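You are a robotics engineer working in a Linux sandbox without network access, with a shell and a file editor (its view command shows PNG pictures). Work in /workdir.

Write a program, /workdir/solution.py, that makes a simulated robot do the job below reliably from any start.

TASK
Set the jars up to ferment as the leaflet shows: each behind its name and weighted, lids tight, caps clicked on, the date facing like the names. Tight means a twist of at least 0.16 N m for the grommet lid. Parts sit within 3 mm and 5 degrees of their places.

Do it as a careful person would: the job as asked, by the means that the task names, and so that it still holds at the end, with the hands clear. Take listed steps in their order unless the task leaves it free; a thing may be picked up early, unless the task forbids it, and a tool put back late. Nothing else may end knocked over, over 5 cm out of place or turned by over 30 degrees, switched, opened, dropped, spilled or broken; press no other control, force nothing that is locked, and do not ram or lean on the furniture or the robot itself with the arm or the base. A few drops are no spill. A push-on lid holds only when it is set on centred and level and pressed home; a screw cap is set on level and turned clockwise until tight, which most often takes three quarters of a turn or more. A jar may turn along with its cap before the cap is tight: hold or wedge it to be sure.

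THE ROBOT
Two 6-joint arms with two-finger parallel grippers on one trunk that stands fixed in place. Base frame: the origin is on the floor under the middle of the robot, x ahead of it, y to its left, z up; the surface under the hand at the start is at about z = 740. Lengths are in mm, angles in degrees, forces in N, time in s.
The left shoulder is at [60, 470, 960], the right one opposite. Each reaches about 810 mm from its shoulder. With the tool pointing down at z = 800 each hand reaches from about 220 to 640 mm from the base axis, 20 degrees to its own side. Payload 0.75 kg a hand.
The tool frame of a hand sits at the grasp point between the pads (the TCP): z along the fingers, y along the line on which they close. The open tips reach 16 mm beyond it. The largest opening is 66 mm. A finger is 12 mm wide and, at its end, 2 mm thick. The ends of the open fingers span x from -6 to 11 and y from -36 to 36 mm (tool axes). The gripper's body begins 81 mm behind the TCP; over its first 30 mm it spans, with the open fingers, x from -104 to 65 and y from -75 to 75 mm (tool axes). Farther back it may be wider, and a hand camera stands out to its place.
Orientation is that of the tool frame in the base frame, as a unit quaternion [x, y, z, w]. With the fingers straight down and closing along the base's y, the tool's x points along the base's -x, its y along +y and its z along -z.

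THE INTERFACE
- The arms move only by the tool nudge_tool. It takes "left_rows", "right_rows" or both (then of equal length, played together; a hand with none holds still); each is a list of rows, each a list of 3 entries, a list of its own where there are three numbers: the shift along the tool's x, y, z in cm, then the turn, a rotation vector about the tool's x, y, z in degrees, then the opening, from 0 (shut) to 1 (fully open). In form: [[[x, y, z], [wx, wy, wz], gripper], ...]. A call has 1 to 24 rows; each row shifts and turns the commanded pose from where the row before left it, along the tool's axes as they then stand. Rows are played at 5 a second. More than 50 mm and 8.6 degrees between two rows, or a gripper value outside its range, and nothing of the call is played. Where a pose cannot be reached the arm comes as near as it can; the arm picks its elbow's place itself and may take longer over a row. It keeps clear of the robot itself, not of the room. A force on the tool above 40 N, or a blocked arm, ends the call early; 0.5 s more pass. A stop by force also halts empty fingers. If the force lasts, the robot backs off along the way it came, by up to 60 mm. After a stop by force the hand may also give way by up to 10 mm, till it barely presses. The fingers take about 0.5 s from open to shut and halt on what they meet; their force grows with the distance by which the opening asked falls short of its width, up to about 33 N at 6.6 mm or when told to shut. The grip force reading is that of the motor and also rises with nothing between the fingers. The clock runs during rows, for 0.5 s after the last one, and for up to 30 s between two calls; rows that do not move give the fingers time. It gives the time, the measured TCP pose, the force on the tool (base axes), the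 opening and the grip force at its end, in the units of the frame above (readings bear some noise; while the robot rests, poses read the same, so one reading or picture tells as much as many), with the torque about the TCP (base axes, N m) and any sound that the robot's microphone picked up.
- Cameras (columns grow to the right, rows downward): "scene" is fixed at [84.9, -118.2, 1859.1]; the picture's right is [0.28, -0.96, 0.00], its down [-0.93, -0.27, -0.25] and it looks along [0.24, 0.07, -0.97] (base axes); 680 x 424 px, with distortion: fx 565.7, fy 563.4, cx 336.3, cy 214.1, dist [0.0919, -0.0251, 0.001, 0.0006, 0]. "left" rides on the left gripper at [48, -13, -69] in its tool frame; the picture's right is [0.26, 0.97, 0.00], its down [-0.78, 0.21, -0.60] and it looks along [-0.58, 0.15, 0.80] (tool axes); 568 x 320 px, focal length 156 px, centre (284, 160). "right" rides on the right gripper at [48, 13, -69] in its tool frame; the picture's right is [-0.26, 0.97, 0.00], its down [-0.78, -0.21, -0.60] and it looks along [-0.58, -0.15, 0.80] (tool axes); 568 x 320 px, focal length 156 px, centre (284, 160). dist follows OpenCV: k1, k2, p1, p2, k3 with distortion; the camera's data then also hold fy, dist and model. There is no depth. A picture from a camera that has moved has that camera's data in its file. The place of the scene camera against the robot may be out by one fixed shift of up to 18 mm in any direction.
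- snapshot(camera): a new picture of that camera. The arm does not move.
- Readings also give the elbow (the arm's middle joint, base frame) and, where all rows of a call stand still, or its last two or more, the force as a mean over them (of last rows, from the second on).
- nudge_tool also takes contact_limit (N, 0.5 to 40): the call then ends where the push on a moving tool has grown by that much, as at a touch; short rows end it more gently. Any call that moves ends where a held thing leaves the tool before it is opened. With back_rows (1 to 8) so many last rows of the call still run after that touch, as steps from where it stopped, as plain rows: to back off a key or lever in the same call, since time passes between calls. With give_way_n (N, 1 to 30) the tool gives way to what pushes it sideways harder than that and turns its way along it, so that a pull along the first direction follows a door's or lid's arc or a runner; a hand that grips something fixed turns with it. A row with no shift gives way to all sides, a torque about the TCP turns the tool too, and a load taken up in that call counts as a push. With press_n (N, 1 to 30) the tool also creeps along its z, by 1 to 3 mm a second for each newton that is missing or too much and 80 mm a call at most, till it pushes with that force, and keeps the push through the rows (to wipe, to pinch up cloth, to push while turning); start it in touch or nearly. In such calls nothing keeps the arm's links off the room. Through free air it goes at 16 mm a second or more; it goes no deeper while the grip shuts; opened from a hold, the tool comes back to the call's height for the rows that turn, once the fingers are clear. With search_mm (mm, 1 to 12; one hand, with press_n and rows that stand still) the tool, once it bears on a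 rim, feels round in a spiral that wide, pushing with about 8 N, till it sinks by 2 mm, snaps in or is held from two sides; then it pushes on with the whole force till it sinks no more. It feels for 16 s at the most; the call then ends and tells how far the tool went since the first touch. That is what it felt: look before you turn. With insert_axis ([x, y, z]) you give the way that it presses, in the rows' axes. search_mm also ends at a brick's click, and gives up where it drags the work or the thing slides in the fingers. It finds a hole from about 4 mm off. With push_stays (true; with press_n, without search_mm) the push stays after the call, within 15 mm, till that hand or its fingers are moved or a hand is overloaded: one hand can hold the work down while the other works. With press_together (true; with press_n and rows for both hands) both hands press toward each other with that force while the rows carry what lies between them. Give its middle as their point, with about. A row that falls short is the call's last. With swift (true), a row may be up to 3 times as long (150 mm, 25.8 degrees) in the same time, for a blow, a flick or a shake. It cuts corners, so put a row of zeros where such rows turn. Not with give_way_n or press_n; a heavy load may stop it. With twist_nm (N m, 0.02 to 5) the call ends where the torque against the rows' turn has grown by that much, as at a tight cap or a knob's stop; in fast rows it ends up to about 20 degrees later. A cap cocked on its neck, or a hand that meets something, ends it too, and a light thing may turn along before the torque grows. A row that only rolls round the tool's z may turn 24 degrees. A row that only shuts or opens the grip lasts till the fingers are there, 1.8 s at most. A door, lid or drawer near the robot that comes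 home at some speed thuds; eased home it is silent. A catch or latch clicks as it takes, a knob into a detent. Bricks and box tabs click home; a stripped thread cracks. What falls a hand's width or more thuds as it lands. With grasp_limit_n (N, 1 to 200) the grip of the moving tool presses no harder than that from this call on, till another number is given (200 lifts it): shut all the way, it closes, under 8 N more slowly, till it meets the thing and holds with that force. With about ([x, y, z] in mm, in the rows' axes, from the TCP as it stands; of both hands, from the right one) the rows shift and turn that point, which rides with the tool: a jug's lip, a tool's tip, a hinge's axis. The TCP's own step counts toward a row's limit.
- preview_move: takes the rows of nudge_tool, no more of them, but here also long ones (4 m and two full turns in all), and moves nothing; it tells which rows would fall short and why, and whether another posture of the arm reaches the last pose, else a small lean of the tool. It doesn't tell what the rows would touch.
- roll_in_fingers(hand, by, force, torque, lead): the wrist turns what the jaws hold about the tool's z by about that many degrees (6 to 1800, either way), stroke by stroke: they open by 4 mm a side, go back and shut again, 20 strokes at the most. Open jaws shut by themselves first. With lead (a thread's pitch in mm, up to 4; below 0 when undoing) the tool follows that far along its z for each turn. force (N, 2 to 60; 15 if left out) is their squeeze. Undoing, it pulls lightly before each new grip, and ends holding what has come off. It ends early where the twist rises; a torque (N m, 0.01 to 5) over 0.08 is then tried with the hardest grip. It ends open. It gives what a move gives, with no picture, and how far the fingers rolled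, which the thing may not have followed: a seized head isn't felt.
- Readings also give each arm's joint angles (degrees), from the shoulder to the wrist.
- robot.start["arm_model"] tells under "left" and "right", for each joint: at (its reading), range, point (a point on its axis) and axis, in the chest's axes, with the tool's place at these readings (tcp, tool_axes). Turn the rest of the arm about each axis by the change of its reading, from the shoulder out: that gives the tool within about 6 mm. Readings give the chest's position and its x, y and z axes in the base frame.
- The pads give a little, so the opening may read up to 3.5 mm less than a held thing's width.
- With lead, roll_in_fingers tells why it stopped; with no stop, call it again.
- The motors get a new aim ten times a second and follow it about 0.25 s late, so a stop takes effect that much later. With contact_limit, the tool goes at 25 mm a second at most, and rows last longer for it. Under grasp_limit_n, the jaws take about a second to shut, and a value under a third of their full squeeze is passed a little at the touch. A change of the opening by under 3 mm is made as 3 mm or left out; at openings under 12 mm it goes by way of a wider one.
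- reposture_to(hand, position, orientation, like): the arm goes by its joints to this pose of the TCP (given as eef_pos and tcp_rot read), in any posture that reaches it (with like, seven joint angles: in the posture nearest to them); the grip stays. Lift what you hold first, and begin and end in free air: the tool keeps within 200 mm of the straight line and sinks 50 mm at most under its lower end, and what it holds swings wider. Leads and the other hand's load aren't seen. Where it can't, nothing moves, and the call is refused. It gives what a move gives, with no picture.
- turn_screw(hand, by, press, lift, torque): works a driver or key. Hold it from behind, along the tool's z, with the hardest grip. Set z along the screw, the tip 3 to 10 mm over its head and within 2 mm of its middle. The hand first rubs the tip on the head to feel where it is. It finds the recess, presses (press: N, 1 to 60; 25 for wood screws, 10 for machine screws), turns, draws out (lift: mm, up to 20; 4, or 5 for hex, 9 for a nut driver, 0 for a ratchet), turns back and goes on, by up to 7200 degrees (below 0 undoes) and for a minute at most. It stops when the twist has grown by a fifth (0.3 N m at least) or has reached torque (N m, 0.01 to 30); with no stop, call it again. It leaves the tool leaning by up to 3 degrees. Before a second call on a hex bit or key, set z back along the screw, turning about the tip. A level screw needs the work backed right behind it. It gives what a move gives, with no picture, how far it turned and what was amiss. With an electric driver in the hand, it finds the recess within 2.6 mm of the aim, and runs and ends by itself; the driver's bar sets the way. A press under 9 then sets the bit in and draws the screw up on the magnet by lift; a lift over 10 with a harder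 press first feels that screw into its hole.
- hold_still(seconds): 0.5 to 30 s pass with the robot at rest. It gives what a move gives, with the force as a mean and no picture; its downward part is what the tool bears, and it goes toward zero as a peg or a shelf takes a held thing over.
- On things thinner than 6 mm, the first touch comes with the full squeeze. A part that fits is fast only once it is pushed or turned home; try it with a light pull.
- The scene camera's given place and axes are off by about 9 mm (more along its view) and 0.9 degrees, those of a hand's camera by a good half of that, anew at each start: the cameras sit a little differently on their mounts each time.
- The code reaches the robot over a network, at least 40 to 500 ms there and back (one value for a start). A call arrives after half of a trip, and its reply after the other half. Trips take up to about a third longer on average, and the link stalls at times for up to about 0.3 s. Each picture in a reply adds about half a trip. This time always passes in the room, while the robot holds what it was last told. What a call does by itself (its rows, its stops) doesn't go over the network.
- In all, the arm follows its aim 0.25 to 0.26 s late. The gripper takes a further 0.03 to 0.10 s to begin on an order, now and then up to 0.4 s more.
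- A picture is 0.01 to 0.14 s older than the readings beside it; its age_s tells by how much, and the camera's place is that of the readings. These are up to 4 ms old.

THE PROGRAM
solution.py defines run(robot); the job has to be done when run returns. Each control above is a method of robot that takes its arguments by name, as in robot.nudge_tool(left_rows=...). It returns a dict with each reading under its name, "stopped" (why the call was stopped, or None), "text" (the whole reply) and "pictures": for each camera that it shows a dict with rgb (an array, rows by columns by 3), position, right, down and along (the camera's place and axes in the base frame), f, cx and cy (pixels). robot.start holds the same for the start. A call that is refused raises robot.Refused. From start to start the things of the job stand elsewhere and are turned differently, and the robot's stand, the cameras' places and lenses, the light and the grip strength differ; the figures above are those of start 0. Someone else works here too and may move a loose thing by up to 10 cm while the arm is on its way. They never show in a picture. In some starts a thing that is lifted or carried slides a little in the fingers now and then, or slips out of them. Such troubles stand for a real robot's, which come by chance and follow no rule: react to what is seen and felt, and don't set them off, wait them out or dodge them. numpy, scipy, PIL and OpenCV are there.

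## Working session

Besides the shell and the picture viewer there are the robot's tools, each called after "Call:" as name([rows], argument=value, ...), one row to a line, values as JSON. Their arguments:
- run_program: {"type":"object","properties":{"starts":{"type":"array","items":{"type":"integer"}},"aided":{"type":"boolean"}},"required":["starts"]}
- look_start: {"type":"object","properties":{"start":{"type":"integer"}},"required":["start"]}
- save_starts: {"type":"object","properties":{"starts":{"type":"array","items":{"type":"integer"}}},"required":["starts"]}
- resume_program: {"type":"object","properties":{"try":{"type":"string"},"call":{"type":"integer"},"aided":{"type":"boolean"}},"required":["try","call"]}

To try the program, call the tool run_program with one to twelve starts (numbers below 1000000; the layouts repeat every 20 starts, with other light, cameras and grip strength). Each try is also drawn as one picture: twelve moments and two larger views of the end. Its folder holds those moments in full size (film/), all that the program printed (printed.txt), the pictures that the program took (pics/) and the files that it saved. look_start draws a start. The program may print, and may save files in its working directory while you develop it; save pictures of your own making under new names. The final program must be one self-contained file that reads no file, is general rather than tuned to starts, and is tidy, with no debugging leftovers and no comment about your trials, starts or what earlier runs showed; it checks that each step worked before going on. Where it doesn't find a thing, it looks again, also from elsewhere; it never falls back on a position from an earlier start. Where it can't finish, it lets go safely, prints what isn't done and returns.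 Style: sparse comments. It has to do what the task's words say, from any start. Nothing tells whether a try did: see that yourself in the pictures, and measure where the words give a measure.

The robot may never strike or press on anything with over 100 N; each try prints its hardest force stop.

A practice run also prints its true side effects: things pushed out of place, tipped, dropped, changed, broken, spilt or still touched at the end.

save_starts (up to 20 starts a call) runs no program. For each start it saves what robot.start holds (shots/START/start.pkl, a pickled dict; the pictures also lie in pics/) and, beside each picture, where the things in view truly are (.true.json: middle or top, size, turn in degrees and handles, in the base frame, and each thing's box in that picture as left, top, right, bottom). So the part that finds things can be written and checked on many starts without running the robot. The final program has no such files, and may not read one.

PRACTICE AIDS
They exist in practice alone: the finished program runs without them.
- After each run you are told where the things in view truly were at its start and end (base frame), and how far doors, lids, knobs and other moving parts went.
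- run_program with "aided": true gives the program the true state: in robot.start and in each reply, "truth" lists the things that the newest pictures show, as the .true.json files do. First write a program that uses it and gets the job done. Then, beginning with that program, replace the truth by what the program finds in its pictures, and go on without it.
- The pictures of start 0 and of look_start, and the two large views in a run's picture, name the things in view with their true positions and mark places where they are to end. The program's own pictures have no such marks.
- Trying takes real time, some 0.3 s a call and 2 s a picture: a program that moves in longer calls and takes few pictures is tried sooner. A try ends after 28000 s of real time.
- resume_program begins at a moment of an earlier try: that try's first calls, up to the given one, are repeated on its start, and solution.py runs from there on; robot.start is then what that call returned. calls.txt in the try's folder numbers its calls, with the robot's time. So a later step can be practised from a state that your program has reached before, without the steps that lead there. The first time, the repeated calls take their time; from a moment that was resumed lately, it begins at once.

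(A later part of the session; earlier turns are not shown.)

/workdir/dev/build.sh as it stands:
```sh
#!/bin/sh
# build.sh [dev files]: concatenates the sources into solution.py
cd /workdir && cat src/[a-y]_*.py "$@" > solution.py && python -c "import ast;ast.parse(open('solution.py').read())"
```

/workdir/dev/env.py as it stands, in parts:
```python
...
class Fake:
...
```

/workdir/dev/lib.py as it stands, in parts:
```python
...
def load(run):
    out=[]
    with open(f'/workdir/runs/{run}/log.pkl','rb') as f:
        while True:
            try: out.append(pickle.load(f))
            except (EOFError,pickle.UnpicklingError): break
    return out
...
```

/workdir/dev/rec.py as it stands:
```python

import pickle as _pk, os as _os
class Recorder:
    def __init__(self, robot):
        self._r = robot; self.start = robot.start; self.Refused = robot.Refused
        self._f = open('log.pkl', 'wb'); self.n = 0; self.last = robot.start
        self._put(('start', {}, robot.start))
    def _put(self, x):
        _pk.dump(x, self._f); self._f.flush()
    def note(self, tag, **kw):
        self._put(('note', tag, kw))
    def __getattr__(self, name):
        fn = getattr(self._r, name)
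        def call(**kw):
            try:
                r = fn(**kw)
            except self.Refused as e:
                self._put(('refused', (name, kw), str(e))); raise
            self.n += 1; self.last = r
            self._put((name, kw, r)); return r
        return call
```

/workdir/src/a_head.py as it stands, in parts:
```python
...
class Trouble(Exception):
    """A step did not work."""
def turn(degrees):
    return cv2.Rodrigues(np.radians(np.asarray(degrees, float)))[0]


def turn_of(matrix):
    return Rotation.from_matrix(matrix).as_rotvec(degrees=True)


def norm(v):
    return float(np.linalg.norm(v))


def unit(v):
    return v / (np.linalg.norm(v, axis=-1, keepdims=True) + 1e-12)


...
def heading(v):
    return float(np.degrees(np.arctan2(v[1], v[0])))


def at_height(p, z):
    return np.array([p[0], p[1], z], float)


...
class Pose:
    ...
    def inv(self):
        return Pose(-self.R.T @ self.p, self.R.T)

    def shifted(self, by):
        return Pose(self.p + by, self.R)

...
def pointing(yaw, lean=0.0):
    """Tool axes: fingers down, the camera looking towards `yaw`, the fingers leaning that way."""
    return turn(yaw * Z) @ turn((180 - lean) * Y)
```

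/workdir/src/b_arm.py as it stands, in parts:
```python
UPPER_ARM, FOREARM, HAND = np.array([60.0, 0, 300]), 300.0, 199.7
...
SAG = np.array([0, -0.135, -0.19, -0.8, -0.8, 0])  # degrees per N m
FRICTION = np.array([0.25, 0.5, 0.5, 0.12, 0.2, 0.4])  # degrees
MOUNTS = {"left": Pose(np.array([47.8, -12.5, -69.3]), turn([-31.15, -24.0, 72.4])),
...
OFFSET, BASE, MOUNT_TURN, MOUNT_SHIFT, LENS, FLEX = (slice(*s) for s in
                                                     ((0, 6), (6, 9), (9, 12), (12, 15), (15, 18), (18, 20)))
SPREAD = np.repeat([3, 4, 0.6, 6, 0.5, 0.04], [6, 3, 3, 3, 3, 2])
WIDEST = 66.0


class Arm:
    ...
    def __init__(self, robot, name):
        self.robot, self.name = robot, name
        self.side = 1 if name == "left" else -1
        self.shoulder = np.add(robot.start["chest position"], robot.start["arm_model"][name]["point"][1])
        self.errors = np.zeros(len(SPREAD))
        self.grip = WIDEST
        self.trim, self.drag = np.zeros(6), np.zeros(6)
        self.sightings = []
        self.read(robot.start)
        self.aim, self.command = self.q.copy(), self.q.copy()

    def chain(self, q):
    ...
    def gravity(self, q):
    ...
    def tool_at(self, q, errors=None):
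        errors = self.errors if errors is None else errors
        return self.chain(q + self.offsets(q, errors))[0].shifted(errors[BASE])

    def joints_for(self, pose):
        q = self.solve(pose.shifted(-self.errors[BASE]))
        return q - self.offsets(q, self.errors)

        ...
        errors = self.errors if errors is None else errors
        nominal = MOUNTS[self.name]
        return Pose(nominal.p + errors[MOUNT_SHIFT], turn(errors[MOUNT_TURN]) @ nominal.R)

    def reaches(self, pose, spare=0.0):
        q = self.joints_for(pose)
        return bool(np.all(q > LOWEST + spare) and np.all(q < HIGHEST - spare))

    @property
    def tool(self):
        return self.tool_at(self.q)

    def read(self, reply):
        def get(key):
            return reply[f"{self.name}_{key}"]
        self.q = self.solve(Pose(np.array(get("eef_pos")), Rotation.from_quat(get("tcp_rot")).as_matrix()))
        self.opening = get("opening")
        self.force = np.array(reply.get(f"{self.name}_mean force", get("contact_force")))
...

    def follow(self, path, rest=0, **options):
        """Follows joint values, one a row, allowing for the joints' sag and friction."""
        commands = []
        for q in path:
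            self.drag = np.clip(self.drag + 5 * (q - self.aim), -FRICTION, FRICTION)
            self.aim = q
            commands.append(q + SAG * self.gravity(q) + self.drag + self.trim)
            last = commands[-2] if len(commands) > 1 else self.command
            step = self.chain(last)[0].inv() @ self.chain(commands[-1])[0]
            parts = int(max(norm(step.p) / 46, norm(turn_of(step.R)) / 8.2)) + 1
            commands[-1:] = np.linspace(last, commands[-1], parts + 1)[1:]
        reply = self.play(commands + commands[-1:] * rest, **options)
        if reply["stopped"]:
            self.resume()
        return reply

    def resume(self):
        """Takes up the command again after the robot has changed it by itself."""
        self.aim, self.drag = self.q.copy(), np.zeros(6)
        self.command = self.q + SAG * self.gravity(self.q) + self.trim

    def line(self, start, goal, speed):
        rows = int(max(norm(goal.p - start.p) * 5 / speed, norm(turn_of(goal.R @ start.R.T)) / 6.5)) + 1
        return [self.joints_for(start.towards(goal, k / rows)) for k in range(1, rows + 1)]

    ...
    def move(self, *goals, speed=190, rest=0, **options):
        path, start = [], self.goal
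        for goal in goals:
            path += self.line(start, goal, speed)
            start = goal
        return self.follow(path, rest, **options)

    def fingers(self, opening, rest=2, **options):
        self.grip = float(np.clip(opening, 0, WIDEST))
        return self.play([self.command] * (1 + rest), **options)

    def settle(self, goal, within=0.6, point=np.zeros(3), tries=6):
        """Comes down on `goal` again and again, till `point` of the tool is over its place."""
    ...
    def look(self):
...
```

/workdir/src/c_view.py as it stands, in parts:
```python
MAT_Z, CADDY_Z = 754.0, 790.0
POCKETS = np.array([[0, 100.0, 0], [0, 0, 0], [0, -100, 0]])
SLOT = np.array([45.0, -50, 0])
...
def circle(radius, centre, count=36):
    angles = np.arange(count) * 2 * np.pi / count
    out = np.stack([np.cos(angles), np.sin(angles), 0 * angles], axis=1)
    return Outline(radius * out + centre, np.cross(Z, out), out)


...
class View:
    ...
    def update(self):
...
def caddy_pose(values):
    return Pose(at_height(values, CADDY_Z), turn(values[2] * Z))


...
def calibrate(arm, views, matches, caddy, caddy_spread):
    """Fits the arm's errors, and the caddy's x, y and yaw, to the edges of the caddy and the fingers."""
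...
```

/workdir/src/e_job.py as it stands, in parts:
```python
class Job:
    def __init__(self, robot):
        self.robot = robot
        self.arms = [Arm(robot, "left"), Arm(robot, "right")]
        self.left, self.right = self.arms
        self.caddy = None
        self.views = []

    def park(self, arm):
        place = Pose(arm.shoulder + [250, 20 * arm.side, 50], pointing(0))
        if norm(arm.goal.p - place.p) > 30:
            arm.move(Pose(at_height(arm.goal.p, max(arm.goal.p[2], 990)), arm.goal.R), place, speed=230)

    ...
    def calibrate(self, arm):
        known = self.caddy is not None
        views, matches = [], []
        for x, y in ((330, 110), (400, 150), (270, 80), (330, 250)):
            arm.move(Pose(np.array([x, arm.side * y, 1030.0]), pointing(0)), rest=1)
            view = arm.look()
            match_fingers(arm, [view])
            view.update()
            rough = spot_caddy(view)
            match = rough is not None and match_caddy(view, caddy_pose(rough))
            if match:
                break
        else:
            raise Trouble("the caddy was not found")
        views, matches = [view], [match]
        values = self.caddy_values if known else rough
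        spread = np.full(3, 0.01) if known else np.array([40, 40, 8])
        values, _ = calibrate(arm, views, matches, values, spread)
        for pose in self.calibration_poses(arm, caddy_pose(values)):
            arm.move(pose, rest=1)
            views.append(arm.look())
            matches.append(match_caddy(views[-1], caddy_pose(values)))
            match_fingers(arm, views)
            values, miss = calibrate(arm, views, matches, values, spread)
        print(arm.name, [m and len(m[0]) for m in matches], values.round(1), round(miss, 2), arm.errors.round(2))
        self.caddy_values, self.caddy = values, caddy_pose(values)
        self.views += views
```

View /workdir/view/t.png

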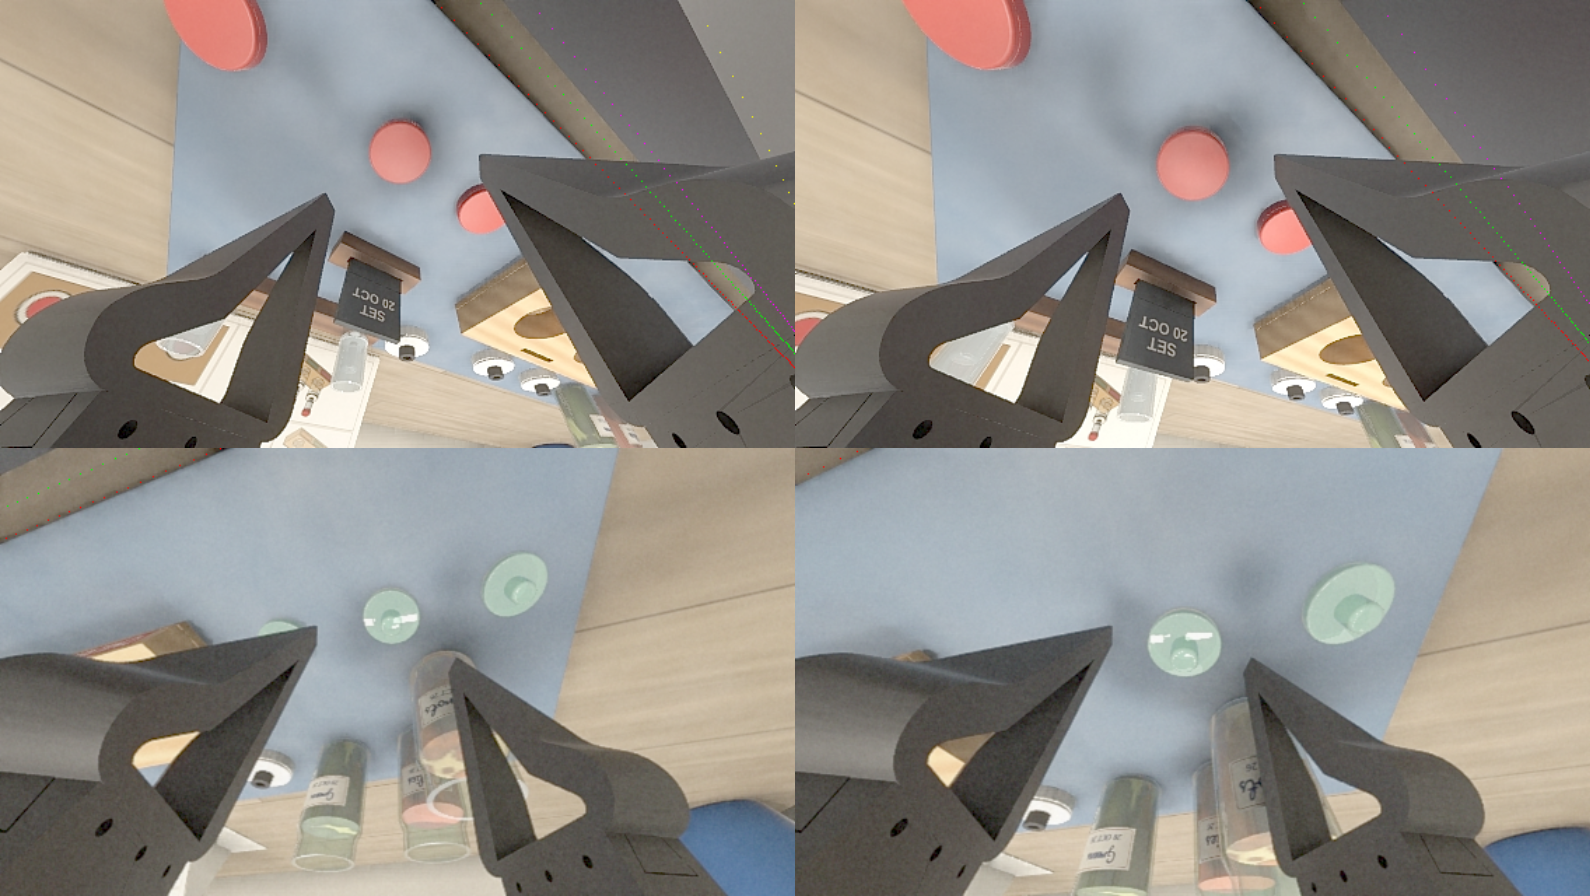

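```bash
cd /workdir
git init -q . 2>/dev/null; printf 'runs\nshots\nview\n*.pkl\npics\nstart0\n__pycache__\n' > .gitignore; rm dev/cal.pkl dev/cal2.pkl
git mv -k src/e_job.py src/g_job.py 2>/dev/null || mv src/e_job.py src/g_job.py
cat > src/e_plan.py <<'E'
@dataclass
class Kind:
    name: str
    radius: float
    height: float
    width: float  # between the fingers
    gap: float  # their opening round it
    pads: float  # the height at which they take it
    lift: float  # frees it from its stand
    lean: float  # the most that the hand leans to fit it
    weight: float = 0.0


SLATE = Kind("slate", 25, 70, 6, 30, 52, 32, 30, 0.4)
JAR = Kind("jar", 28, 100, 56, 66, 68, 20, 20, 2.5)
WEIGHT = Kind("weight", 19, 22, 12, 30, 16.5, 20, 15, 0.3)
LID = Kind("lid", 28, 27, 56, 66, 9, 20, 0)
AIRLOCK = Kind("airlock", 16, 66, 32, 52, 48, 32, 50)
CAP = Kind("cap", 19, 12, 38, 56, 8, 20, 10)
PAD = np.array([0.0, 0, 11])


@dataclass(eq=False)
class Thing:
    kind: Kind
    pose: Pose  # of the middle of its foot
    label: str = ""

    def __str__(self):
        return f"{self.label} {self.kind.name}".strip()

    @property
    def block(self):
        if self.kind is SLATE:
            return Block(self.pose, 3, 25, 0, self.pose.p[2] + SLATE.height)
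        return Block(self.pose, 0, 0, self.kind.radius, self.pose.p[2] + self.kind.height)


@dataclass
class Block:
    """An upright obstacle: a rectangle with a round border, up to a height."""
    pose: Pose
    half_x: float
    half_y: float
    radius: float
    top: float

    def distance(self, points):
        local = abs((points - self.pose.p) @ self.pose.R)[..., :2] - [self.half_x, self.half_y]
        aside = np.linalg.norm(np.maximum(local, 0), axis=-1) + np.minimum(local.max(axis=-1), 0) - self.radius
        return np.maximum(aside, points[..., 2] - self.top)


def clearance(points, blocks):
    return min(block.distance(points).min() for block in blocks)


def grid(xs, ys, zs):
    return np.stack(np.meshgrid(xs, ys, zs, indexing="ij"), axis=-1).reshape(-1, 3)


def hand_points(opening):
    sections = np.array([[[-1.5, 0, 16.8], [5.3, 0, 16.8], [5.3, 2.2, 16.8], [-1.5, 2.2, 16.8]],
                         [[-18, 4.6, -30], [18, 4.6, -30], [18, 23, -30], [-18, 23, -30]],
                         [[-25, 7, -55], [33, 7, -55], [33, 39, -55], [-25, 39, -55]]])
    finger = np.vstack([np.linspace(a, b, 6).reshape(-1, 3) for a, b in zip(sections, sections[1:])]) + opening / 2 * Y
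    body = grid(np.linspace(-104, 65, 8), np.linspace(-75, 75, 7), [-81])
    camera = grid([28, 48, 68], [-36, -12, 12, 36], [-62])
    return np.vstack([finger, finger * [1, -1, 1], body, camera])


def thing_points(kind):
    if kind is SLATE:
        return grid([0], [-25, 0, 25], [0, 35])
    return np.vstack([np.zeros(3)] + [circle(kind.radius, z * Z, 12).points for z in (0, kind.height / 2)])


def grip_pose(kind, place, yaw, lean):
    axes = pointing(yaw, lean)
    return Pose(place + kind.pads * Z - axes @ PAD, axes)


def stance(arm, kind, place, lean, lift, blocks):
    """The cost and yaw of the best way for the hand to hold a thing at a place, if there is one."""
    outward = heading(place.p - arm.shoulder)
    yaws = outward + np.arange(-90, 91, 15)
    if kind is SLATE:
        yaws = [heading(place.R[:, 0]) - 90 * arm.side]
    found, hand = [], hand_points(kind.gap)
    for yaw in sorted(yaws, key=lambda yaw: abs(yaw - outward)):
        tool = grip_pose(kind, place.p, yaw, lean)
        if arm.reaches(tool, 3) and arm.reaches(tool.shifted(lift * Z), 3):
            room = clearance(tool @ hand, blocks)
            if room > 1.5:
                found.append((abs(yaw - outward) / 12 + 2 * max(12 - room, 0), yaw))
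            if room > 12:
                break
    return min(found, default=None)


@dataclass
class Leg:
    """One arm takes a thing to a place."""
    cost: float
    arm: Arm
    lean: float
    take_yaw: float
    put_yaw: float
    place: Pose


def least_lean(arm, kind, places, lift):
    """How far the hand has to lean outward to get there at all."""
    leans = np.radians(np.arange(0, 61, 5))
    away = np.linalg.norm((places - arm.shoulder - arm.errors[BASE])[..., :2], axis=-1, keepdims=True)
    up = places[..., 2:] + kind.pads + lift - arm.shoulder[2] + (HAND + PAD[2]) * np.cos(leans)
    return 5 * np.sum(np.hypot(away - (HAND + PAD[2]) * np.sin(leans), up) > 600, axis=-1)


def plan_leg(arm, kind, start, place, rise, most, blocks, take_blocks):
    least = max(least_lean(arm, kind, start.p, kind.lift), least_lean(arm, kind, place.p, rise))
    legs = []
    for lean in np.arange(least, min(most, least + 20) + 1, 5):
        put = stance(arm, kind, place, lean, rise, blocks)
        take = put and stance(arm, kind, start, lean, kind.lift, take_blocks)
        if take:
            legs.append(Leg(0.6 * lean + take[0] + put[0], arm, lean, take[1], put[1], place))
            if take[0] + put[0] < 3:
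                break
    return min(legs, key=lambda leg: leg.cost, default=None)


def plan_route(arms, thing, seat, rise, blocks, seat_blocks, spots):
    """The next leg on a thing's way to its seat: straight there, or to a spot where it is taken anew."""
    kind = thing.kind
    direct = [plan_leg(arm, kind, thing.pose, seat, rise, kind.lean, seat_blocks, blocks) for arm in arms]
    routes = [(leg.cost, leg) for leg in direct if leg]
    if kind not in (SLATE, AIRLOCK) and not any(cost < 18 for cost, _ in routes):
        room = np.min([block.distance(spots + Z) for block in blocks], axis=0) - kind.radius
        spots, room = spots[room > 6], room[room > 6]
        for first in arms:
            for second in arms:
                leans = [np.maximum(least_lean(arm, kind, spots, kind.lift), least_lean(arm, kind, end.p, lift))
                         for arm, end, lift in ((first, thing.pose, kind.lift), (second, seat, rise))]
                guess = leans[0] + 2 * leans[1] + np.maximum(25 - room, 0) + 0.01 * abs(spots[:, 1])
                order = [k for k in np.argsort(guess) if leans[0][k] <= 35 and leans[1][k] <= kind.lean]
                for k in order[:4] + order[4:80:8]:
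                    spot = Pose(spots[k])
                    one = plan_leg(first, kind, thing.pose, spot, kind.lift, 35, blocks, blocks)
                    two = one and plan_leg(second, kind, spot, seat, rise, kind.lean, seat_blocks, blocks)
                    if two:
                        routes.append((18 + 0.5 * one.cost + two.cost + 0.3 * max(20 - room[k], 0), one))
    if not routes:
        raise Trouble(f"no arm can bring the {thing} to its place")
    return min(routes, key=lambda route: route[0])[1]


def plan_path(arm, goal, points, blocks):
    """Joint values that take `points` of the tool up, over the blocks and down to `goal`."""
    def raised(pose, z):
        pose, inward = Pose(at_height(pose.p, max(z, pose.p[2])), pose.R), unit(at_height(arm.shoulder - pose.p, 0))
        while not arm.reaches(pose) and arm.joints_for(pose)[2] < 40:
            pose = pose.shifted(5 * inward)
        return pose

    def room(path):
        return clearance(np.array([arm.tool_at(q) @ points for q in path]), blocks)

    start, best = arm.goal, None
    ends = min(room([arm.aim]), room([arm.joints_for(goal)]), 8)
    for z in np.arange(min(start.p[2], goal.p[2]), 1090, 15):
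        up, over = raised(start, z), raised(goal, z)
        across = arm.sweep(arm.joints_for(up), arm.joints_for(over))
        path = arm.line(start, up, 120) + across + arm.line(over, goal, 120)
        score = min(room(across) - 14, room(path) - ends + 1)
        if best is None or score > best[0]:
            best = score, path
        if score >= 0:
            break
    if best[0] < -8:
        raise Trouble("there is no free way for the hand")
    return best[1]
E
python - <<'E'
import re
p='/workdir/src/b_arm.py'; s=open(p).read()
s=s.replace("""        self.trim, self.drag = np.zeros(6), np.zeros(6)
""","""        self.trim, self.drag = np.array([0, 0.7, 0.6, -0.4, 0.2, 0]), np.zeros(6)
        self.push = np.zeros(3)
""")
s=s.replace("""FRICTION = np""","""GIVE = np.array([1.0, 0.25, 0.3, 4, 1.5, 5.5])  # degrees per N m
FRICTION = np""")
s=s.replace("commands.append(q + SAG * self.gravity(q) + self.drag + self.trim)","commands.append(self.command_for(q))")
s=s.replace("""    def follow(self""","""    def command_for(self, q):
        tool, axes, points = self.chain(q)
        torque = np.sum(axes * np.cross(tool @ PAD - points, self.push), axis=1) / 1000
        return q + SAG * self.gravity(q) + GIVE * torque + self.drag + self.trim

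    def follow(self""")
s=s.replace("""    @property
    def goal""","""    def sweep(self, start, end):
        \"\"\"Joint values from `start` to `end`, eased at both ends.\"\"\"
        shift = self.chain(start)[0].inv() @ self.chain(end)[0]
        rows = int(max(norm(shift.p) / 28, norm(turn_of(shift.R)) / 5.5, max(abs(end - start)) / 7)) + 1
        parts = np.arange(1, rows + 1) / rows
        return [start + (part - np.sin(2 * np.pi * part) / 12) * (end - start) for part in parts]

    @property
    def goal""")
s=s.replace("np.repeat([3, 4, 0.6","np.repeat([3, 8, 0.6")
open(p,'w').write(s)
p='/workdir/src/g_job.py'; s=open(p).read()
s=s.replace("""        print(arm.name, [m and len(m[0]) for m in matches], values.round(1), round(miss, 2), arm.errors.round(2))
""","")
s=s.replace("""        self.views = []
""","""        self.views, self.things = [], []
""")
s=s.rstrip()+'''

    def blocks(self, *without):
        caddy = self.caddy
        fixed = [Block(Pose(np.zeros(3)), 172, 700, 0, 825), Block(caddy @ Pose(8 * X), 52, 150, 0, CADDY_Z),
                 Block(caddy @ Pose(np.array([155.0, -290, 0])), 18, 100, 0, 780),
                 Block(caddy @ Pose(np.array([50.0, -255, 0])), 15, 36, 0, 776)]
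        fixed += [Block(caddy @ Pose(np.array([352.0 + 25 * k, -338, 0])), 115, 230, 0, 830 + 60 * k) for k in range(4)]
        return fixed + [thing.block for thing in self.things if thing not in without]

    def spots(self):
        return self.caddy @ grid(np.arange(-78, 181, 6), np.arange(-330, 331, 12), [MAT_Z - CADDY_Z])

    def travel(self, arm, goal, held=None, hold=None):
        points = hand_points(arm.grip if held is None else held.kind.width)
        if held:
            points = np.vstack([points, hold @ thing_points(held.kind)])
        arm.follow(plan_path(arm, goal, points, self.blocks(held)))
'''
open(p,'w').write(s)
E
cat > dev/plan1.py <<'E'
from env import *
import pickle,time
KINDS={'jar':JAR,'weight':WEIGHT,'lid':LID,'airlock':AIRLOCK,'cap':CAP,'slate':SLATE}
def things_of(T):
    out=[]
    for t in T:
        k=KINDS.get(t['name'].split()[-1])
        if k: out.append(Thing(k,Pose(at_height(t['centre'],t['centre'][2]-k.height/2)),t['name'].split()[-2] if k is JAR else ''))
    return out
if __name__=='__main__':
  for st,(dx,dy) in {0:(0,0),1:(50,-150),4:(100,-100),5:(0,-50),7:(0,-100),9:(100,-200),13:(100,0),15:(100,-150),16:(0,-150),-1:(0,-200),-2:(50,-50)}.items():
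    start=pickle.load(open('../shots/0/start.pkl','rb')); job=Job(Fake(start)); job.caddy=caddy_pose([300+dx,50+dy,0]); D=np.array([dx,dy,0.])
    mk=lambda k,x,y,z=754:Thing(k,Pose(np.array([x,y,z])+D))
    job.things=[mk(SLATE,350,-205)]+[mk(JAR,435,y) for y in(425,245,335)]+[mk(WEIGHT,290,y) for y in (260,340,420)]+[mk(LID,445,y) for y in(-50,50,150)]+[mk(AIRLOCK,455,y,758) for y in(-170,-240,-310)]+[mk(CAP,255,y) for y in(-170,-245,-320)]
    P=job.caddy@POCKETS; seats=[(job.caddy@SLOT-25*Z,35)]+[(at_height(P[k],765),35) for k in(2,1,0)]+[(at_height(P[k],841),34) for k in(2,1,0)]+[(at_height(P[k],852),22) for k in(2,1,0)]+[(at_height(P[k],860),28) for k in(0,1,2)]+[(at_height(P[k],917),18) for k in(0,1,2)]
    txt='';t0=time.time()
    for th,(p,rise) in zip(job.things,seats):
        seat=Pose(p); txt+=' | '+th.kind.name[0]
        for n in range(3):
            under=[t for t in job.things if norm((t.pose.p-p)[:2])<5]
            try: leg=plan_route(job.arms,th,seat,rise,job.blocks(th),job.blocks(th,*under),job.spots())
            except Trouble as e: txt+=' FAIL'; th.pose=seat; break
            txt+=f' {leg.arm.name[0]}{leg.lean}'; th.pose=leg.place
            if leg.place is seat: break
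            txt+=f'({leg.place.p[0]:.0f},{leg.place.p[1]:.0f})'
    print(st,round(time.time()-t0,1),txt)
E
cd dev; python plan1.py
```

```text
0 1.9  | s r0 | j l0 | j l0 | j l0 | w l10 | w l0 | w l0 | l r0 | l l0 | l l0 | a r25 | a r5 | a r5 | c r5(432,-4) l5 | c r5 | c r0
1 5.4  | s r0 | j l0(272,74) r0 | j l15 | j l0 | w l10(272,86) r5 | w l10(272,86) r5 | w l0 | l r0 | l r0 | l l20(488,74) l0 | a r5 | a r5 | a r5 | c r0 | c r0 | c r0
4 3.5  | s r0 | j l0(322,136) r20 | j l10 | j l0 | w l15(322,28) r15 | w l15 | w l0 | l r0 | l r25(532,-128) r0 | l l20(544,148) l0 | a r15 | a r5 | a r5 | c r35(328,160) l0 | c r0 | c r0
5 4.0  | s r0 | j l10 | j l0 | j l0 | w l10 | w l0 | w l0 | l r0 | l l10(438,186) l0 | l l0 | a r15 | a r5 | a r5 | c r20(450,30) l0 | c r0 | c r0
7 2.3  | s r0 | j l0(396,4) r0 | j l0 | j l0 | w l10(402,4) r0 | w l0 | w l0 | l r0 | l r0 | l l0 | a r5 | a r5 | a r5 | c r5 | c r0 | c r0
9 4.4  | s r0 | j l0(322,48) r0 | j l15(322,48) r0 | j l10 | w l10(322,48) r0 | w l0(322,48) r0 | w l15 | l r0 | l r0 | l r20(550,-156) r0 | a r5 | a r5 | a r5 | c r0 | c r0 | c r0
13 2.9  | s r10 | j l10 | j l0 | j l0 | w l15 | w l0 | w l0 | l r15(442,-280) r0 | l l20(538,236) l0 | l l0 | a r40 | a r15 | a r5 | c FAIL | c FAIL | c r0
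15 5.0  | s r0 | j l0(322,74) r5 | j l5(322,74) r5 | j l0 | w l10(334,110) r15 | w l0(328,110) r15 | w l0 | l r0 | l r10(550,-154) r0 | l l30(508,98) l0 | a r5 | a r5 | a r5 | c r5 | c r0 | c r0
16 5.4  | s r0 | j l0(234,86) r0 | j l10 | j l0 | w l15(240,98) r5 | w l10 | w l0 | l r0 | l r0 | l l10(456,38) l0 | a r5 | a r5 | a r5 | c r0 | c r0 | c r0
-1 1.9  | s r0 | j l0(228,96) r0 | j r15 | j l0 | w r0 | w l0(294,72) r0 | w l0 | l r0 | l r0 | l r0 | a r5 | a r5 | a r5 | c r0 | c r0 | c r0
-2 4.1  | s r0 | j l15 | j l0 | j l0 | w l15(272,-6) r15 | w l0 | w l0 | l r0 | l l20(488,186) l0 | l l0 | a r20 | a r5 | a r5 | c r30(476,30) l5 | c r0 | c r0
```

```bash
cd /workdir && python - <<'E'
p='/workdir/src/e_plan.py'; s=open(p).read()
a=s.index('SLATE = Kind'); b=s.index('PAD = ')
s=s[:a]+'''SLATE = Kind("slate", 25, 70, 6, 30, 52, 38, 30, 0.4)
JAR = Kind("jar", 28, 100, 56, 66, 68, 48, 20, 2.5)
WEIGHT = Kind("weight", 19, 22, 12, 30, 16.5, 34, 15, 0.3)
LID = Kind("lid", 28, 27, 56, 66, 9, 34, 0)
AIRLOCK = Kind("airlock", 16, 66, 32, 52, 48, 34, 50)
CAP = Kind("cap", 19, 12, 38, 56, 8, 24, 15)
'''+s[b:]
s=s.replace("PAD = np.array([0.0, 0, 11])\n","")
s=s.replace('''    body = grid(np.linspace(-104, 65, 8), np.linspace(-75, 75, 7), [-81])
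    camera = grid([28, 48, 68], [-36, -12, 12, 36], [-62])
    return np.vstack([finger, finger * [1, -1, 1], body, camera])''','''    body = grid([-38, 0, 38], np.linspace(-75, 75, 7), [-81])
    bracket = grid([-104, -82, -60], [-28, 0, 28], [-81])
    camera = grid([28, 48, 68], [-36, -12, 12, 36], [-62])
    return np.vstack([finger, finger * [1, -1, 1], body, bracket, camera])''')
s=s.replace("def plan_leg(arm, kind, start, place, rise, most,","def plan_leg(arm, kind, start, place, most,")
s=s.replace("least_lean(arm, kind, start.p, kind.lift), least_lean(arm, kind, place.p, rise))","least_lean(arm, kind, start.p), least_lean(arm, kind, place.p))")
s=s.replace("def least_lean(arm, kind, places, lift)","def least_lean(arm, kind, places)").replace("kind.pads + lift -","kind.pads + kind.lift -")
s=s.replace("place, lean, rise, blocks)","place, lean, blocks)").replace("start, lean, kind.lift, take_blocks","start, lean, take_blocks").replace("def stance(arm, kind, place, lean, lift, blocks)","def stance(arm, kind, place, lean, blocks)").replace("tool.shifted(lift * Z), 3","tool.shifted(kind.lift * Z), 3")
s=s.replace("seat, rise,","seat,").replace("spot, kind.lift, 35","spot, 35")
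s=s.replace('''                leans = [np.maximum(least_lean(arm, kind, spots, kind.lift), least_lean(arm, kind, end.p, lift))
                         for arm, end, lift in ((first, thing.pose, kind.lift), (second, seat, rise))]
                guess = leans[0] + 2 * leans[1] + np.maximum(25 - room, 0) + 0.01 * abs(spots[:, 1])
''','''                leans = [np.maximum(least_lean(arm, kind, spots), least_lean(arm, kind, end.p))
                         for arm, end in ((first, thing.pose), (second, seat))]
                guess = leans[0] + 2 * leans[1] + np.maximum(22 - room, 0) + 0.02 * way
''').replace("        spots, room = spots[room > 6], room[room > 6]\n","        spots, room = spots[room > 6], room[room > 6]\n        way = np.linalg.norm(spots - thing.pose.p, axis=1)\n").replace("0.3 * max(20 - room[k], 0), one","0.2 * guess[k], one")
open(p,'w').write(s)
p='/workdir/src/b_arm.py'; s=open(p).read()
s=s.replace("WIDEST = 66.0\n","WIDEST = 66.0\nPAD = np.array([0.0, 0, 11])\n"); open(p,'w').write(s)
p='/workdir/dev/plan1.py'; s=open(p).read().replace("seat,rise,job","seat,job"); open(p,'w').write(s)
E
cd dev; python plan1.py; cd ..
cat > dev/x1.py <<'E'

KINDS={'jar':JAR,'weight':WEIGHT,'lid':LID,'airlock':AIRLOCK,'cap':CAP,'slate':SLATE}
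class Aided(Job):
    def truth(self,kind,near=None,label=None):
        T=[t for t in self.robot.last.get('truth',[]) if t['name'].endswith(kind.name) and (not label or label in t['name'])]
        return min(T,key=lambda t:norm(np.array(t['centre'])-kind.height/2*Z-near),default=None)
    def tell(self,tag,arm,thing,hold=None):
        v=arm.look(); p=(arm.tool@hold).p if hold else thing.pose.p; t=self.truth(thing.kind,p,thing.label)
        self.robot.note('view',name=tag,kind=thing.kind.name,label=thing.label,c=p,arm=arm.name,errors=arm.errors.copy(),q=v.q,opening=v.opening,hold=hold and (hold.p,hold.R),caddy=self.caddy_values)
        print(f'  {self.robot.n} {tag} {thing} est',p.round(1),'true',t and ((np.array(t['centre'])-thing.kind.height/2*Z),t.get('yaw'),t.get('tilt')),'open',arm.opening,'F',arm.force)
        return t
    def locate(self,arm,thing):
        t=self.tell('hover',arm,thing)
        if t: thing.pose=Pose(np.array(t['centre'])-thing.kind.height/2*Z)
    def take(self,thing,seat,under):
        kind=thing.kind
        for k in range(4):
            leg=plan_route(self.arms,thing,seat,self.blocks(thing),self.blocks(thing,*under),self.spots()); arm=leg.arm
            self.park(self.arms[arm is self.left]); arm.grip=kind.gap
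            was=thing.pose.p
            self.travel(arm,grip_pose(kind,was,leg.take_yaw,leg.lean).shifted(kind.lift*Z)); self.locate(arm,thing)
            if norm(thing.pose.p-was)<6: break
        print(thing,arm.name,'lean',leg.lean,'to',leg.place.p)
        grip=grip_pose(kind,thing.pose.p,leg.take_yaw,leg.lean)
        arm.settle(grip.shifted((kind.lift-6)*Z),1.2,PAD,3); arm.move(grip,speed=60); m=arm.settle(grip,1.0,PAD,3)
        self.tell('around',arm,thing)
        arm.fingers(0,3); hold=arm.tool.inv()@Pose(thing.pose.p,turn(leg.take_yaw*Z)); hold.p[1]=0
        print('  miss',m,'open',arm.opening,arm.reply[arm.name+'_finger_force'])
        arm.push=kind.weight*Z; arm.move(grip.shifted(kind.lift*Z),speed=60,rest=1); self.tell('held',arm,thing,hold)
        return leg,hold
    def said(self,arm):
        r=arm.reply; extra=[l for l in r['text'].split('\n') if not l.startswith(('left_','right_','clock','chest','truth'))]
        if r['stopped'] or extra: print('   said',r['stopped'],[e[:200] for e in extra][:3])
    def lower(self,leg,thing,hold,depth):
        arm=leg.arm; seat=Pose(leg.place.p,turn(leg.put_yaw*Z))@hold.inv()
        self.travel(arm,seat.shifted(max(thing.kind.lift,depth+10)*Z),thing,hold)
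        arm.move(seat.shifted((depth+3)*Z),speed=60); m=arm.settle(seat.shifted((depth+3)*Z),0.5,hold.p,5); print('  miss',m); self.tell('over',arm,thing,hold)
        if depth:
            arm.move(seat.shifted((depth-8)*Z),speed=20,rest=1); z=(arm.tool@hold).p[2]-leg.place.p[2]; print('  entry',round(z-depth,1),arm.force); self.said(arm)
            if z>depth-3.5:
                self.tell('blocked',arm,thing,hold)
                r=arm.read(self.robot.nudge_tool(**{arm.name+'_rows':[[[0,0,0],[0,0,0],0]]*2},press_n=10,search_mm=4,insert_axis=(arm.tool.R.T@-Z).tolist())); self.said(arm); arm.resume(); self.tell('searched',arm,thing,hold)
        arm.move(seat.shifted(-3*Z),speed=40,rest=1); self.said(arm); arm.push=0*Z; self.tell('down',arm,thing,hold)
        return seat
    def let_go(self,arm,thing,hold,gap=None):
        thing.pose=Pose((arm.tool@hold).p); arm.push=0*Z; arm.move(arm.tool,speed=30)
        arm.fingers(gap or thing.kind.gap); self.said(arm); arm.move(arm.tool.shifted(thing.kind.lift*Z),speed=60,rest=1)
        t=self.tell('left',arm,thing)
        if t: thing.pose=Pose(np.array(t['centre'])-thing.kind.height/2*Z)
    def bring(self,thing,p,depth):
        seat=Pose(p); under=[t for t in self.things if norm((t.pose.p-p)[:2])<8 and t is not thing]
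        while True:
            leg,hold=self.take(thing,seat,under)
            if leg.place is seat: return leg,hold,self.lower(leg,thing,hold,depth)
            self.lower(leg,thing,hold,0); self.let_go(leg.arm,thing,hold)
    def save(self):
        self.robot.note('state',n=self.robot.n,caddy=self.caddy_values,things=[(t.kind.name,t.pose.p,t.label) for t in self.things],arms=[{k:v for k,v in a.__dict__.items() if k not in('robot','reply')} for a in self.arms]); print('== state at',self.robot.n,self.robot.last.get('clock'))
    def begin(self):
        robot=self.robot
        if 'STATE' in globals():
            S=_pk.loads(STATE); self.caddy_values=S['caddy']; self.caddy=caddy_pose(S['caddy']); self.things=[Thing(KINDS[k],Pose(p),l) for k,p,l in S['things']]
            for a,d in zip(self.arms,S['arms']): a.__dict__.update(d)
            robot.n=S['n']; return
        T=robot.start['truth']; sl=[t for t in T if t['name']=='date slate'][0]['centre']; D=np.array([sl[0]-350,sl[1]+205,0])
        self.caddy_values=np.array([300+D[0],50+D[1],0.]); self.caddy=caddy_pose(self.caddy_values)
        seen={}
        def add(T):
            for t in T:
                k=KINDS.get(t['name'].split()[-1])
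                if k: seen[tuple(t['centre'])]=Thing(k,Pose(np.array(t['centre'])-k.height/2*Z),t['name'].split()[-2] if k is JAR else '')
        add(T); self.park(self.right); self.calibrate(self.left); self.park(self.left); self.calibrate(self.right); self.park(self.right)
        seen.clear()
        for c in('left','right','scene'): add(robot.snapshot(camera=c)['truth'])
        self.things=list(seen.values()); print(len(self.things),'things'); self.save()
    def of(self,kind): return sorted([t for t in self.things if t.kind is kind],key=lambda t:t.pose.p[1])
E
cat > dev/x1a.py <<'E'
def run(robot):
    np.set_printoptions(precision=1,suppress=True,linewidth=200)
    job=Aided(Recorder(robot)); job.begin(); P=job.caddy@POCKETS
    th=job.of(SLATE)[0]; leg,hold,seat=job.bring(th,job.caddy@SLOT-20*Z,20); job.let_go(leg.arm,th,hold); job.save()
    for label,k in(('carrot',2),('green',1),('chili',0)):
        th=[t for t in job.things if t.label==label][0]
        leg,hold,seat=job.bring(th,P[k]-22*Z,22); job.let_go(leg.arm,th,hold)
    job.save()
E
dev/build.sh dev/rec.py dev/x1.py dev/x1a.py
```

```text
0 1.9  | s r0 | j l0 | j l0 | j l0 | w l0 | w l0 | w l0 | l r0 | l l0 | l l0 | a r30 | a r5 | a r0 | c r10(438,20) l0 | c r5 | c r0
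1 4.4  | s r0 | j l0(272,74) r0 | j l15 | j l0 | w l10(272,86) r5 | w l0(272,86) r5 | w l0 | l r0 | l r0 | l r15(488,-70) r0 | a r0 | a r5 | a r5 | c r0 | c r0 | c r0
4 2.2  | s r0 | j l0(322,112) r15 | j l10 | j l0 | w l15(322,16) r15 | w l15 | w l0 | l r0 | l r15(538,-152) r0 | l l15(532,124) l0 | a r15 | a r0 | a r5 | c r15 | c r0 | c r0
5 1.6  | s r0 | j l10 | j l0 | j l0 | w l10 | w l0 | w l0 | l r0 | l r10(456,-54) r0 | l l0 | a r15 | a r0 | a r0 | c r15 | c r0 | c r0
7 2.2  | s r0 | j l0(396,4) r0 | j l0 | j l0 | w l5(408,-8) r0 | w l0 | w l0 | l r0 | l r0 | l l0 | a r5 | a r0 | a r5 | c r5 | c r0 | c r0
9 4.0  | s r0 | j l0(322,48) r0 | j l15(322,48) r0 | j l10 | w r15 | w l0(340,48) r0 | w l15 | l r0 | l r0 | l r15(562,-168) r0 | a r5 | a r5 | a r5 | c r0 | c r0 | c r0
13 4.6  | s r10 | j l10 | j l0 | j l0 | w l15 | w l0 | w l0 | l r20(424,-280) r0 | l l20(568,248) l0 | l l0 | a r40 | a r15 | a r0 | c r25(322,80) l20(388,272) l0 | c r15 | c r0
15 4.1  | s r0 | j l0(322,74) r5 | j l5(322,74) r5 | j l0 | w l0(322,74) r10 | w l0(322,74) r10 | w l0 | l r0 | l r10(550,-154) r0 | l l30(526,110) l0 | a r5 | a r5 | a r5 | c r5 | c r0 | c r0
16 3.8  | s r0 | j l0(234,86) r0 | j l10 | j l0 | w r10 | w l10 | w l0 | l r0 | l r0 | l l10(432,14) l0 | a r0 | a r5 | a r5 | c r0 | c r0 | c r0
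-1 1.5  | s r0 | j l0(222,84) r0 | j r15 | j l0 | w r0 | w l0(264,84) r0 | w l0 | l r0 | l r0 | l r0 | a r0 | a r5 | a r5 | c r0 | c r0 | c r0
-2 6.0  | s r0 | j l15 | j l0 | j l0 | w l10(272,54) r10 | w l0 | w l0 | l r0 | l l15(476,198) l0 | l l0 | a r20 | a r0 | a r0 | c r15(272,126) l10 | c r0 | c r0
```

Call:
run_program(starts=[0], aided=true)

```text
start 0: the program ran to its end; ended at 208 s after 141 calls; force stops 0; side effects: none; picture: runs/008_start0/film.png
truly, at the start (base frame, mm): chili jar middle [435.0, 335.0, 804.0], turned -90.0 degrees; glass weight middle [290.0, 420.0, 765.0], turned -90.0 degrees; airlock middle [455.0, -170.0, 791.0], turned -90.0 degrees; mustard green jar middle [435.0, 245.0, 804.0], turned -90.0 degrees; glass weight middle [290.0, 340.0, 765.0], turned -90.0 degrees; airlock middle [455.0, -240.0, 791.0], turned -90.0 degrees; carrot jar middle [435.0, 425.0, 804.0], turned -90.0 degrees; glass weight middle [290.0, 260.0, 765.0], turned -90.0 degrees; airlock middle [455.0, -310.0, 791.0], turned -90.0 degrees; date slate middle [350.0, -205.0, 789.0], turned -90.0 degrees; grommet lid middle [432.0, 149.0, 767.0], turned -7.0 degrees; dust cap middle [255.0, -170.0, 760.0], turned -90.0 degrees; grommet lid middle [431.0, 39.0, 767.0], turned 125.0 degrees; dust cap middle [255.0, -245.0, 760.0], turned -90.0 degrees; grommet lid middle [454.0, -97.0, 767.0], turned -113.0 degrees; dust cap middle [252.0, -350.0, 760.0], turned 67.0 degrees
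truly, at the end (base frame, mm): chili jar middle [299.0, 150.0, 814.0], turned -123.0 degrees; glass weight middle [290.0, 420.0, 765.0], turned -90.0 degrees; airlock middle [455.0, -170.0, 791.0], turned -90.0 degrees; mustard green jar middle [299.0, 50.0, 814.0], turned -104.0 degrees; glass weight middle [290.0, 340.0, 765.0], turned -90.0 degrees; airlock middle [455.0, -240.0, 791.0], turned -90.0 degrees; carrot jar middle [300.0, -50.0, 814.0], turned -157.0 degrees; glass weight middle [290.0, 260.0, 765.0], turned -90.0 degrees; airlock middle [455.0, -310.0, 791.0], turned -90.0 degrees; date slate middle [345.0, 0.0, 799.0], turned -90.0 degrees; grommet lid middle [432.0, 149.0, 767.0], turned -7.0 degrees; dust cap middle [255.0, -170.0, 760.0], turned -90.0 degrees; grommet lid middle [431.0, 39.0, 767.0], turned 125.0 degrees; dust cap middle [255.0, -245.0, 760.0], turned -90.0 degrees; grommet lid middle [454.0, -97.0, 767.0], turned -113.0 degrees; dust cap middle [252.0, -350.0, 760.0], turned 67.0 degrees
.0]"]
  87 down carrot jar est [299.5 -50.7 769.8] true (array([300., -51., 770.]), -159.0, 0) open 54.9 F [-0.3 -0.9 -1.9]
   said None ["left joints allow a turn about the tool's z of: [150.0, -190.0]"]
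  91 left carrot jar est [299.5 -50.7 769.8] true (array([300., -50., 764.]), -157.0, 0) open 65.9 F [-0.7  2.  -2.1]
  93 hover green jar est [435. 245. 754.] true (array([435., 245., 754.]), -90.0, 0) open 65.9 F [ 0.1 -1.   0.8]
green jar left lean 0 to [300.  50. 768.]
  101 around green jar est [435. 245. 754.] true (array([435., 245., 754.]), -90.0, 0) open 65.9 F [ 0.8 -0.1  1.7]
  miss [ 0.7  0.6 -0.6] open 54.9 32.7
  104 held green jar est [433.  246.2 798.6] true (array([434., 246., 799.]), -90.0, 1) open 54.9 F [ 0.1  0.  -4. ]
  miss [ 0.  -0.4 -1.7]
  109 over green jar est [300.   49.6 791.3] true (array([300.,  49., 791.]), -104.0, 0) open 54.9 F [ 0.  -0.5 -2.6]
  entry -3.6 [0.7 1.6 4.6]
   said None ["left joints allow a turn about the tool's z of: [170.0, -170.0]"]
   said None ["left joints allow a turn about the tool's z of: [170.0, -170.0]"]
  112 down green jar est [298.9  50.  764.5] true (array([300.,  49., 764.]), -104.0, 0) open 54.9 F [-0.7  0.2 -2.2]
   said None ["left joints allow a turn about the tool's z of: [170.0, -170.0]"]
  116 left green jar est [298.9  50.  764.5] true (array([299.,  50., 764.]), -104.0, 0) open 65.9 F [ 0.2 -0.5 -1.7]
  118 hover chili jar est [435. 335. 754.] true (array([435., 335., 754.]), -90.0, 0) open 65.9 F [ 0.6 -0.3  2. ]
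chili jar left lean 0 to [300. 150. 768.]
  125 around chili jar est [435. 335. 754.] true (array([435., 335., 754.]), -90.0, 0) open 65.9 F [ 0.3 -0.3  1.1]
  miss [-0.2  0.  -1. ] open 55.2 33.1
  128 held chili jar est [433.3 334.8 801.9] true (array([434., 335., 802.]), -90.0, 1) open 55.2 F [-0.2  0.6 -5.4]
  miss [-0.2  0.1 -0.7]
  134 over chili jar est [299.8 150.1 792.3] true (array([300., 149., 792.]), -124.0, 0) open 55.2 F [ 0.5  0.7 -1.6]
  entry -6.9 [ 0.   0.5 -1. ]
   said None ["left joints allow a turn about the tool's z of: [170.0, -170.0]"]
   said None ["left joints allow a turn about the tool's z of: [170.0, -170.0]"]
  137 down chili jar est [299.1 150.  765.6] true (array([300., 149., 766.]), -123.0, 0) open 55.2 F [ 1.2  0.7 -1.8]
   said None ["left joints allow a turn about the tool's z of: [170.0, -170.0]"]
  141 left chili jar est [299.1 150.  765.6] true (array([299., 150., 764.]), -123.0, 0) open 65.9 F [ 1.5  1.3 -1.2]
== state at 141 None
```

```bash
cd /workdir && git add -A >/dev/null 2>&1; git -c user.name=a -c user.email=a@b commit -qm "planner, aided experiment" ; grep -v "joints allow" runs/008_start0/printed.txt | head -32 | cut -c1-200; ls runs/008_start0/pics/*.png | wc -l
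```

```text
16 things
== state at 34 None
  36 hover slate est [ 350. -205.  754.] true (array([ 350., -205.,  754.]), -90.0, 0) open 30.1 F [-2.2 -2.7  0.4]
slate right lean 0 to [345.  -0. 770.]
  42 around slate est [ 350. -205.  754.] true (array([ 350., -205.,  754.]), -90.0, 0) open 30.1 F [ 0.8 -0.9  1. ]
  miss [ 1.   0.4 -0.6] open 4.8 32.6
  45 held slate est [ 348.4 -206.7  791.5] true (array([ 348., -206.,  791.]), -90.0, 1) open 4.8 F [ 0.   0.9 -1.7]
  miss [-1.3 -0.  -1.2]
  53 over slate est [343.7  -0.  791.8] true (array([344.,   0., 792.]), -91.0, 0) open 4.8 F [-0.6 -0.7  0.4]
  entry -5.0 [ 0.4 -0.4  1.8]
  56 down slate est [344.7   0.6 769.8] true (array([345.,   1., 770.]), -90.0, 0) open 4.8 F [-0.2 -0.3  1.6]
  60 left slate est [344.7   0.6 769.8] true (array([345.,   0., 764.]), -90.0, 0) open 29.8 F [ 0.2 -0.3 -2.3]
== state at 60 None
  63 hover carrot jar est [435. 425. 754.] true (array([353., 417., 754.]), -89.0, 0) open 65.9 F [ 0.8 -0.8  1. ]
  65 hover carrot jar est [353. 417. 754.] true (array([353., 417., 754.]), -89.0, 0) open 65.9 F [1.  0.1 0.5]
carrot jar left lean 0 to [300. -50. 768.]
  73 around carrot jar est [353. 417. 754.] true (array([353., 417., 754.]), -89.0, 0) open 65.9 F [1.2 1.  0.7]
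  miss [ 0.3 -0.3 -0.8] open 54.9 33.4
  76 held carrot jar est [350.3 416.7 804.5] true (array([350., 417., 804.]), -88.0, 0) open 54.9 F [-0.2  0.6 -5.5]
  miss [ 1.3 -1.2  3.3]
  84 over carrot jar est [301.3 -51.2 796.3] true (array([302., -51., 796.]), -158.0, 1) open 54.9 F [ 0.4 -0.5 -1.6]
  entry -4.7 [ 0.4 -0.8 -1.9]
  87 down carrot jar est [299.5 -50.7 769.8] true (array([300., -51., 770.]), -159.0, 0) open 54.9 F [-0.3 -0.9 -1.9]
  91 left carrot jar est [299.5 -50.7 769.8] true (array([300., -50., 764.]), -157.0, 0) open 65.9 F [-0.7  2.  -2.1]
  93 hover green jar est [435. 245. 754.] true (array([435., 245., 754.]), -90.0, 0) open 65.9 F [ 0.1 -1.   0.8]
green jar left lean 0 to [300.  50. 768.]
  101 around green jar est [435. 245. 754.] true (array([435., 245., 754.]), -90.0, 0) open 65.9 F [ 0.8 -0.1  1.7]
  miss [ 0.7  0.6 -0.6] open 54.9 32.7
  104 held green jar est [433.  246.2 798.6] true (array([434., 246., 799.]), -90.0, 1) open 54.9 F [ 0.1  0.  -4. ]
  miss [ 0.  -0.4 -1.7]
  109 over green jar est [300.   49.6 791.3] true (array([300.,  49., 791.]), -104.0, 0) open 54.9 F [ 0.  -0.5 -2.6]
  entry -3.6 [0.7 1.6 4.6]
45bash: git: command not found
```

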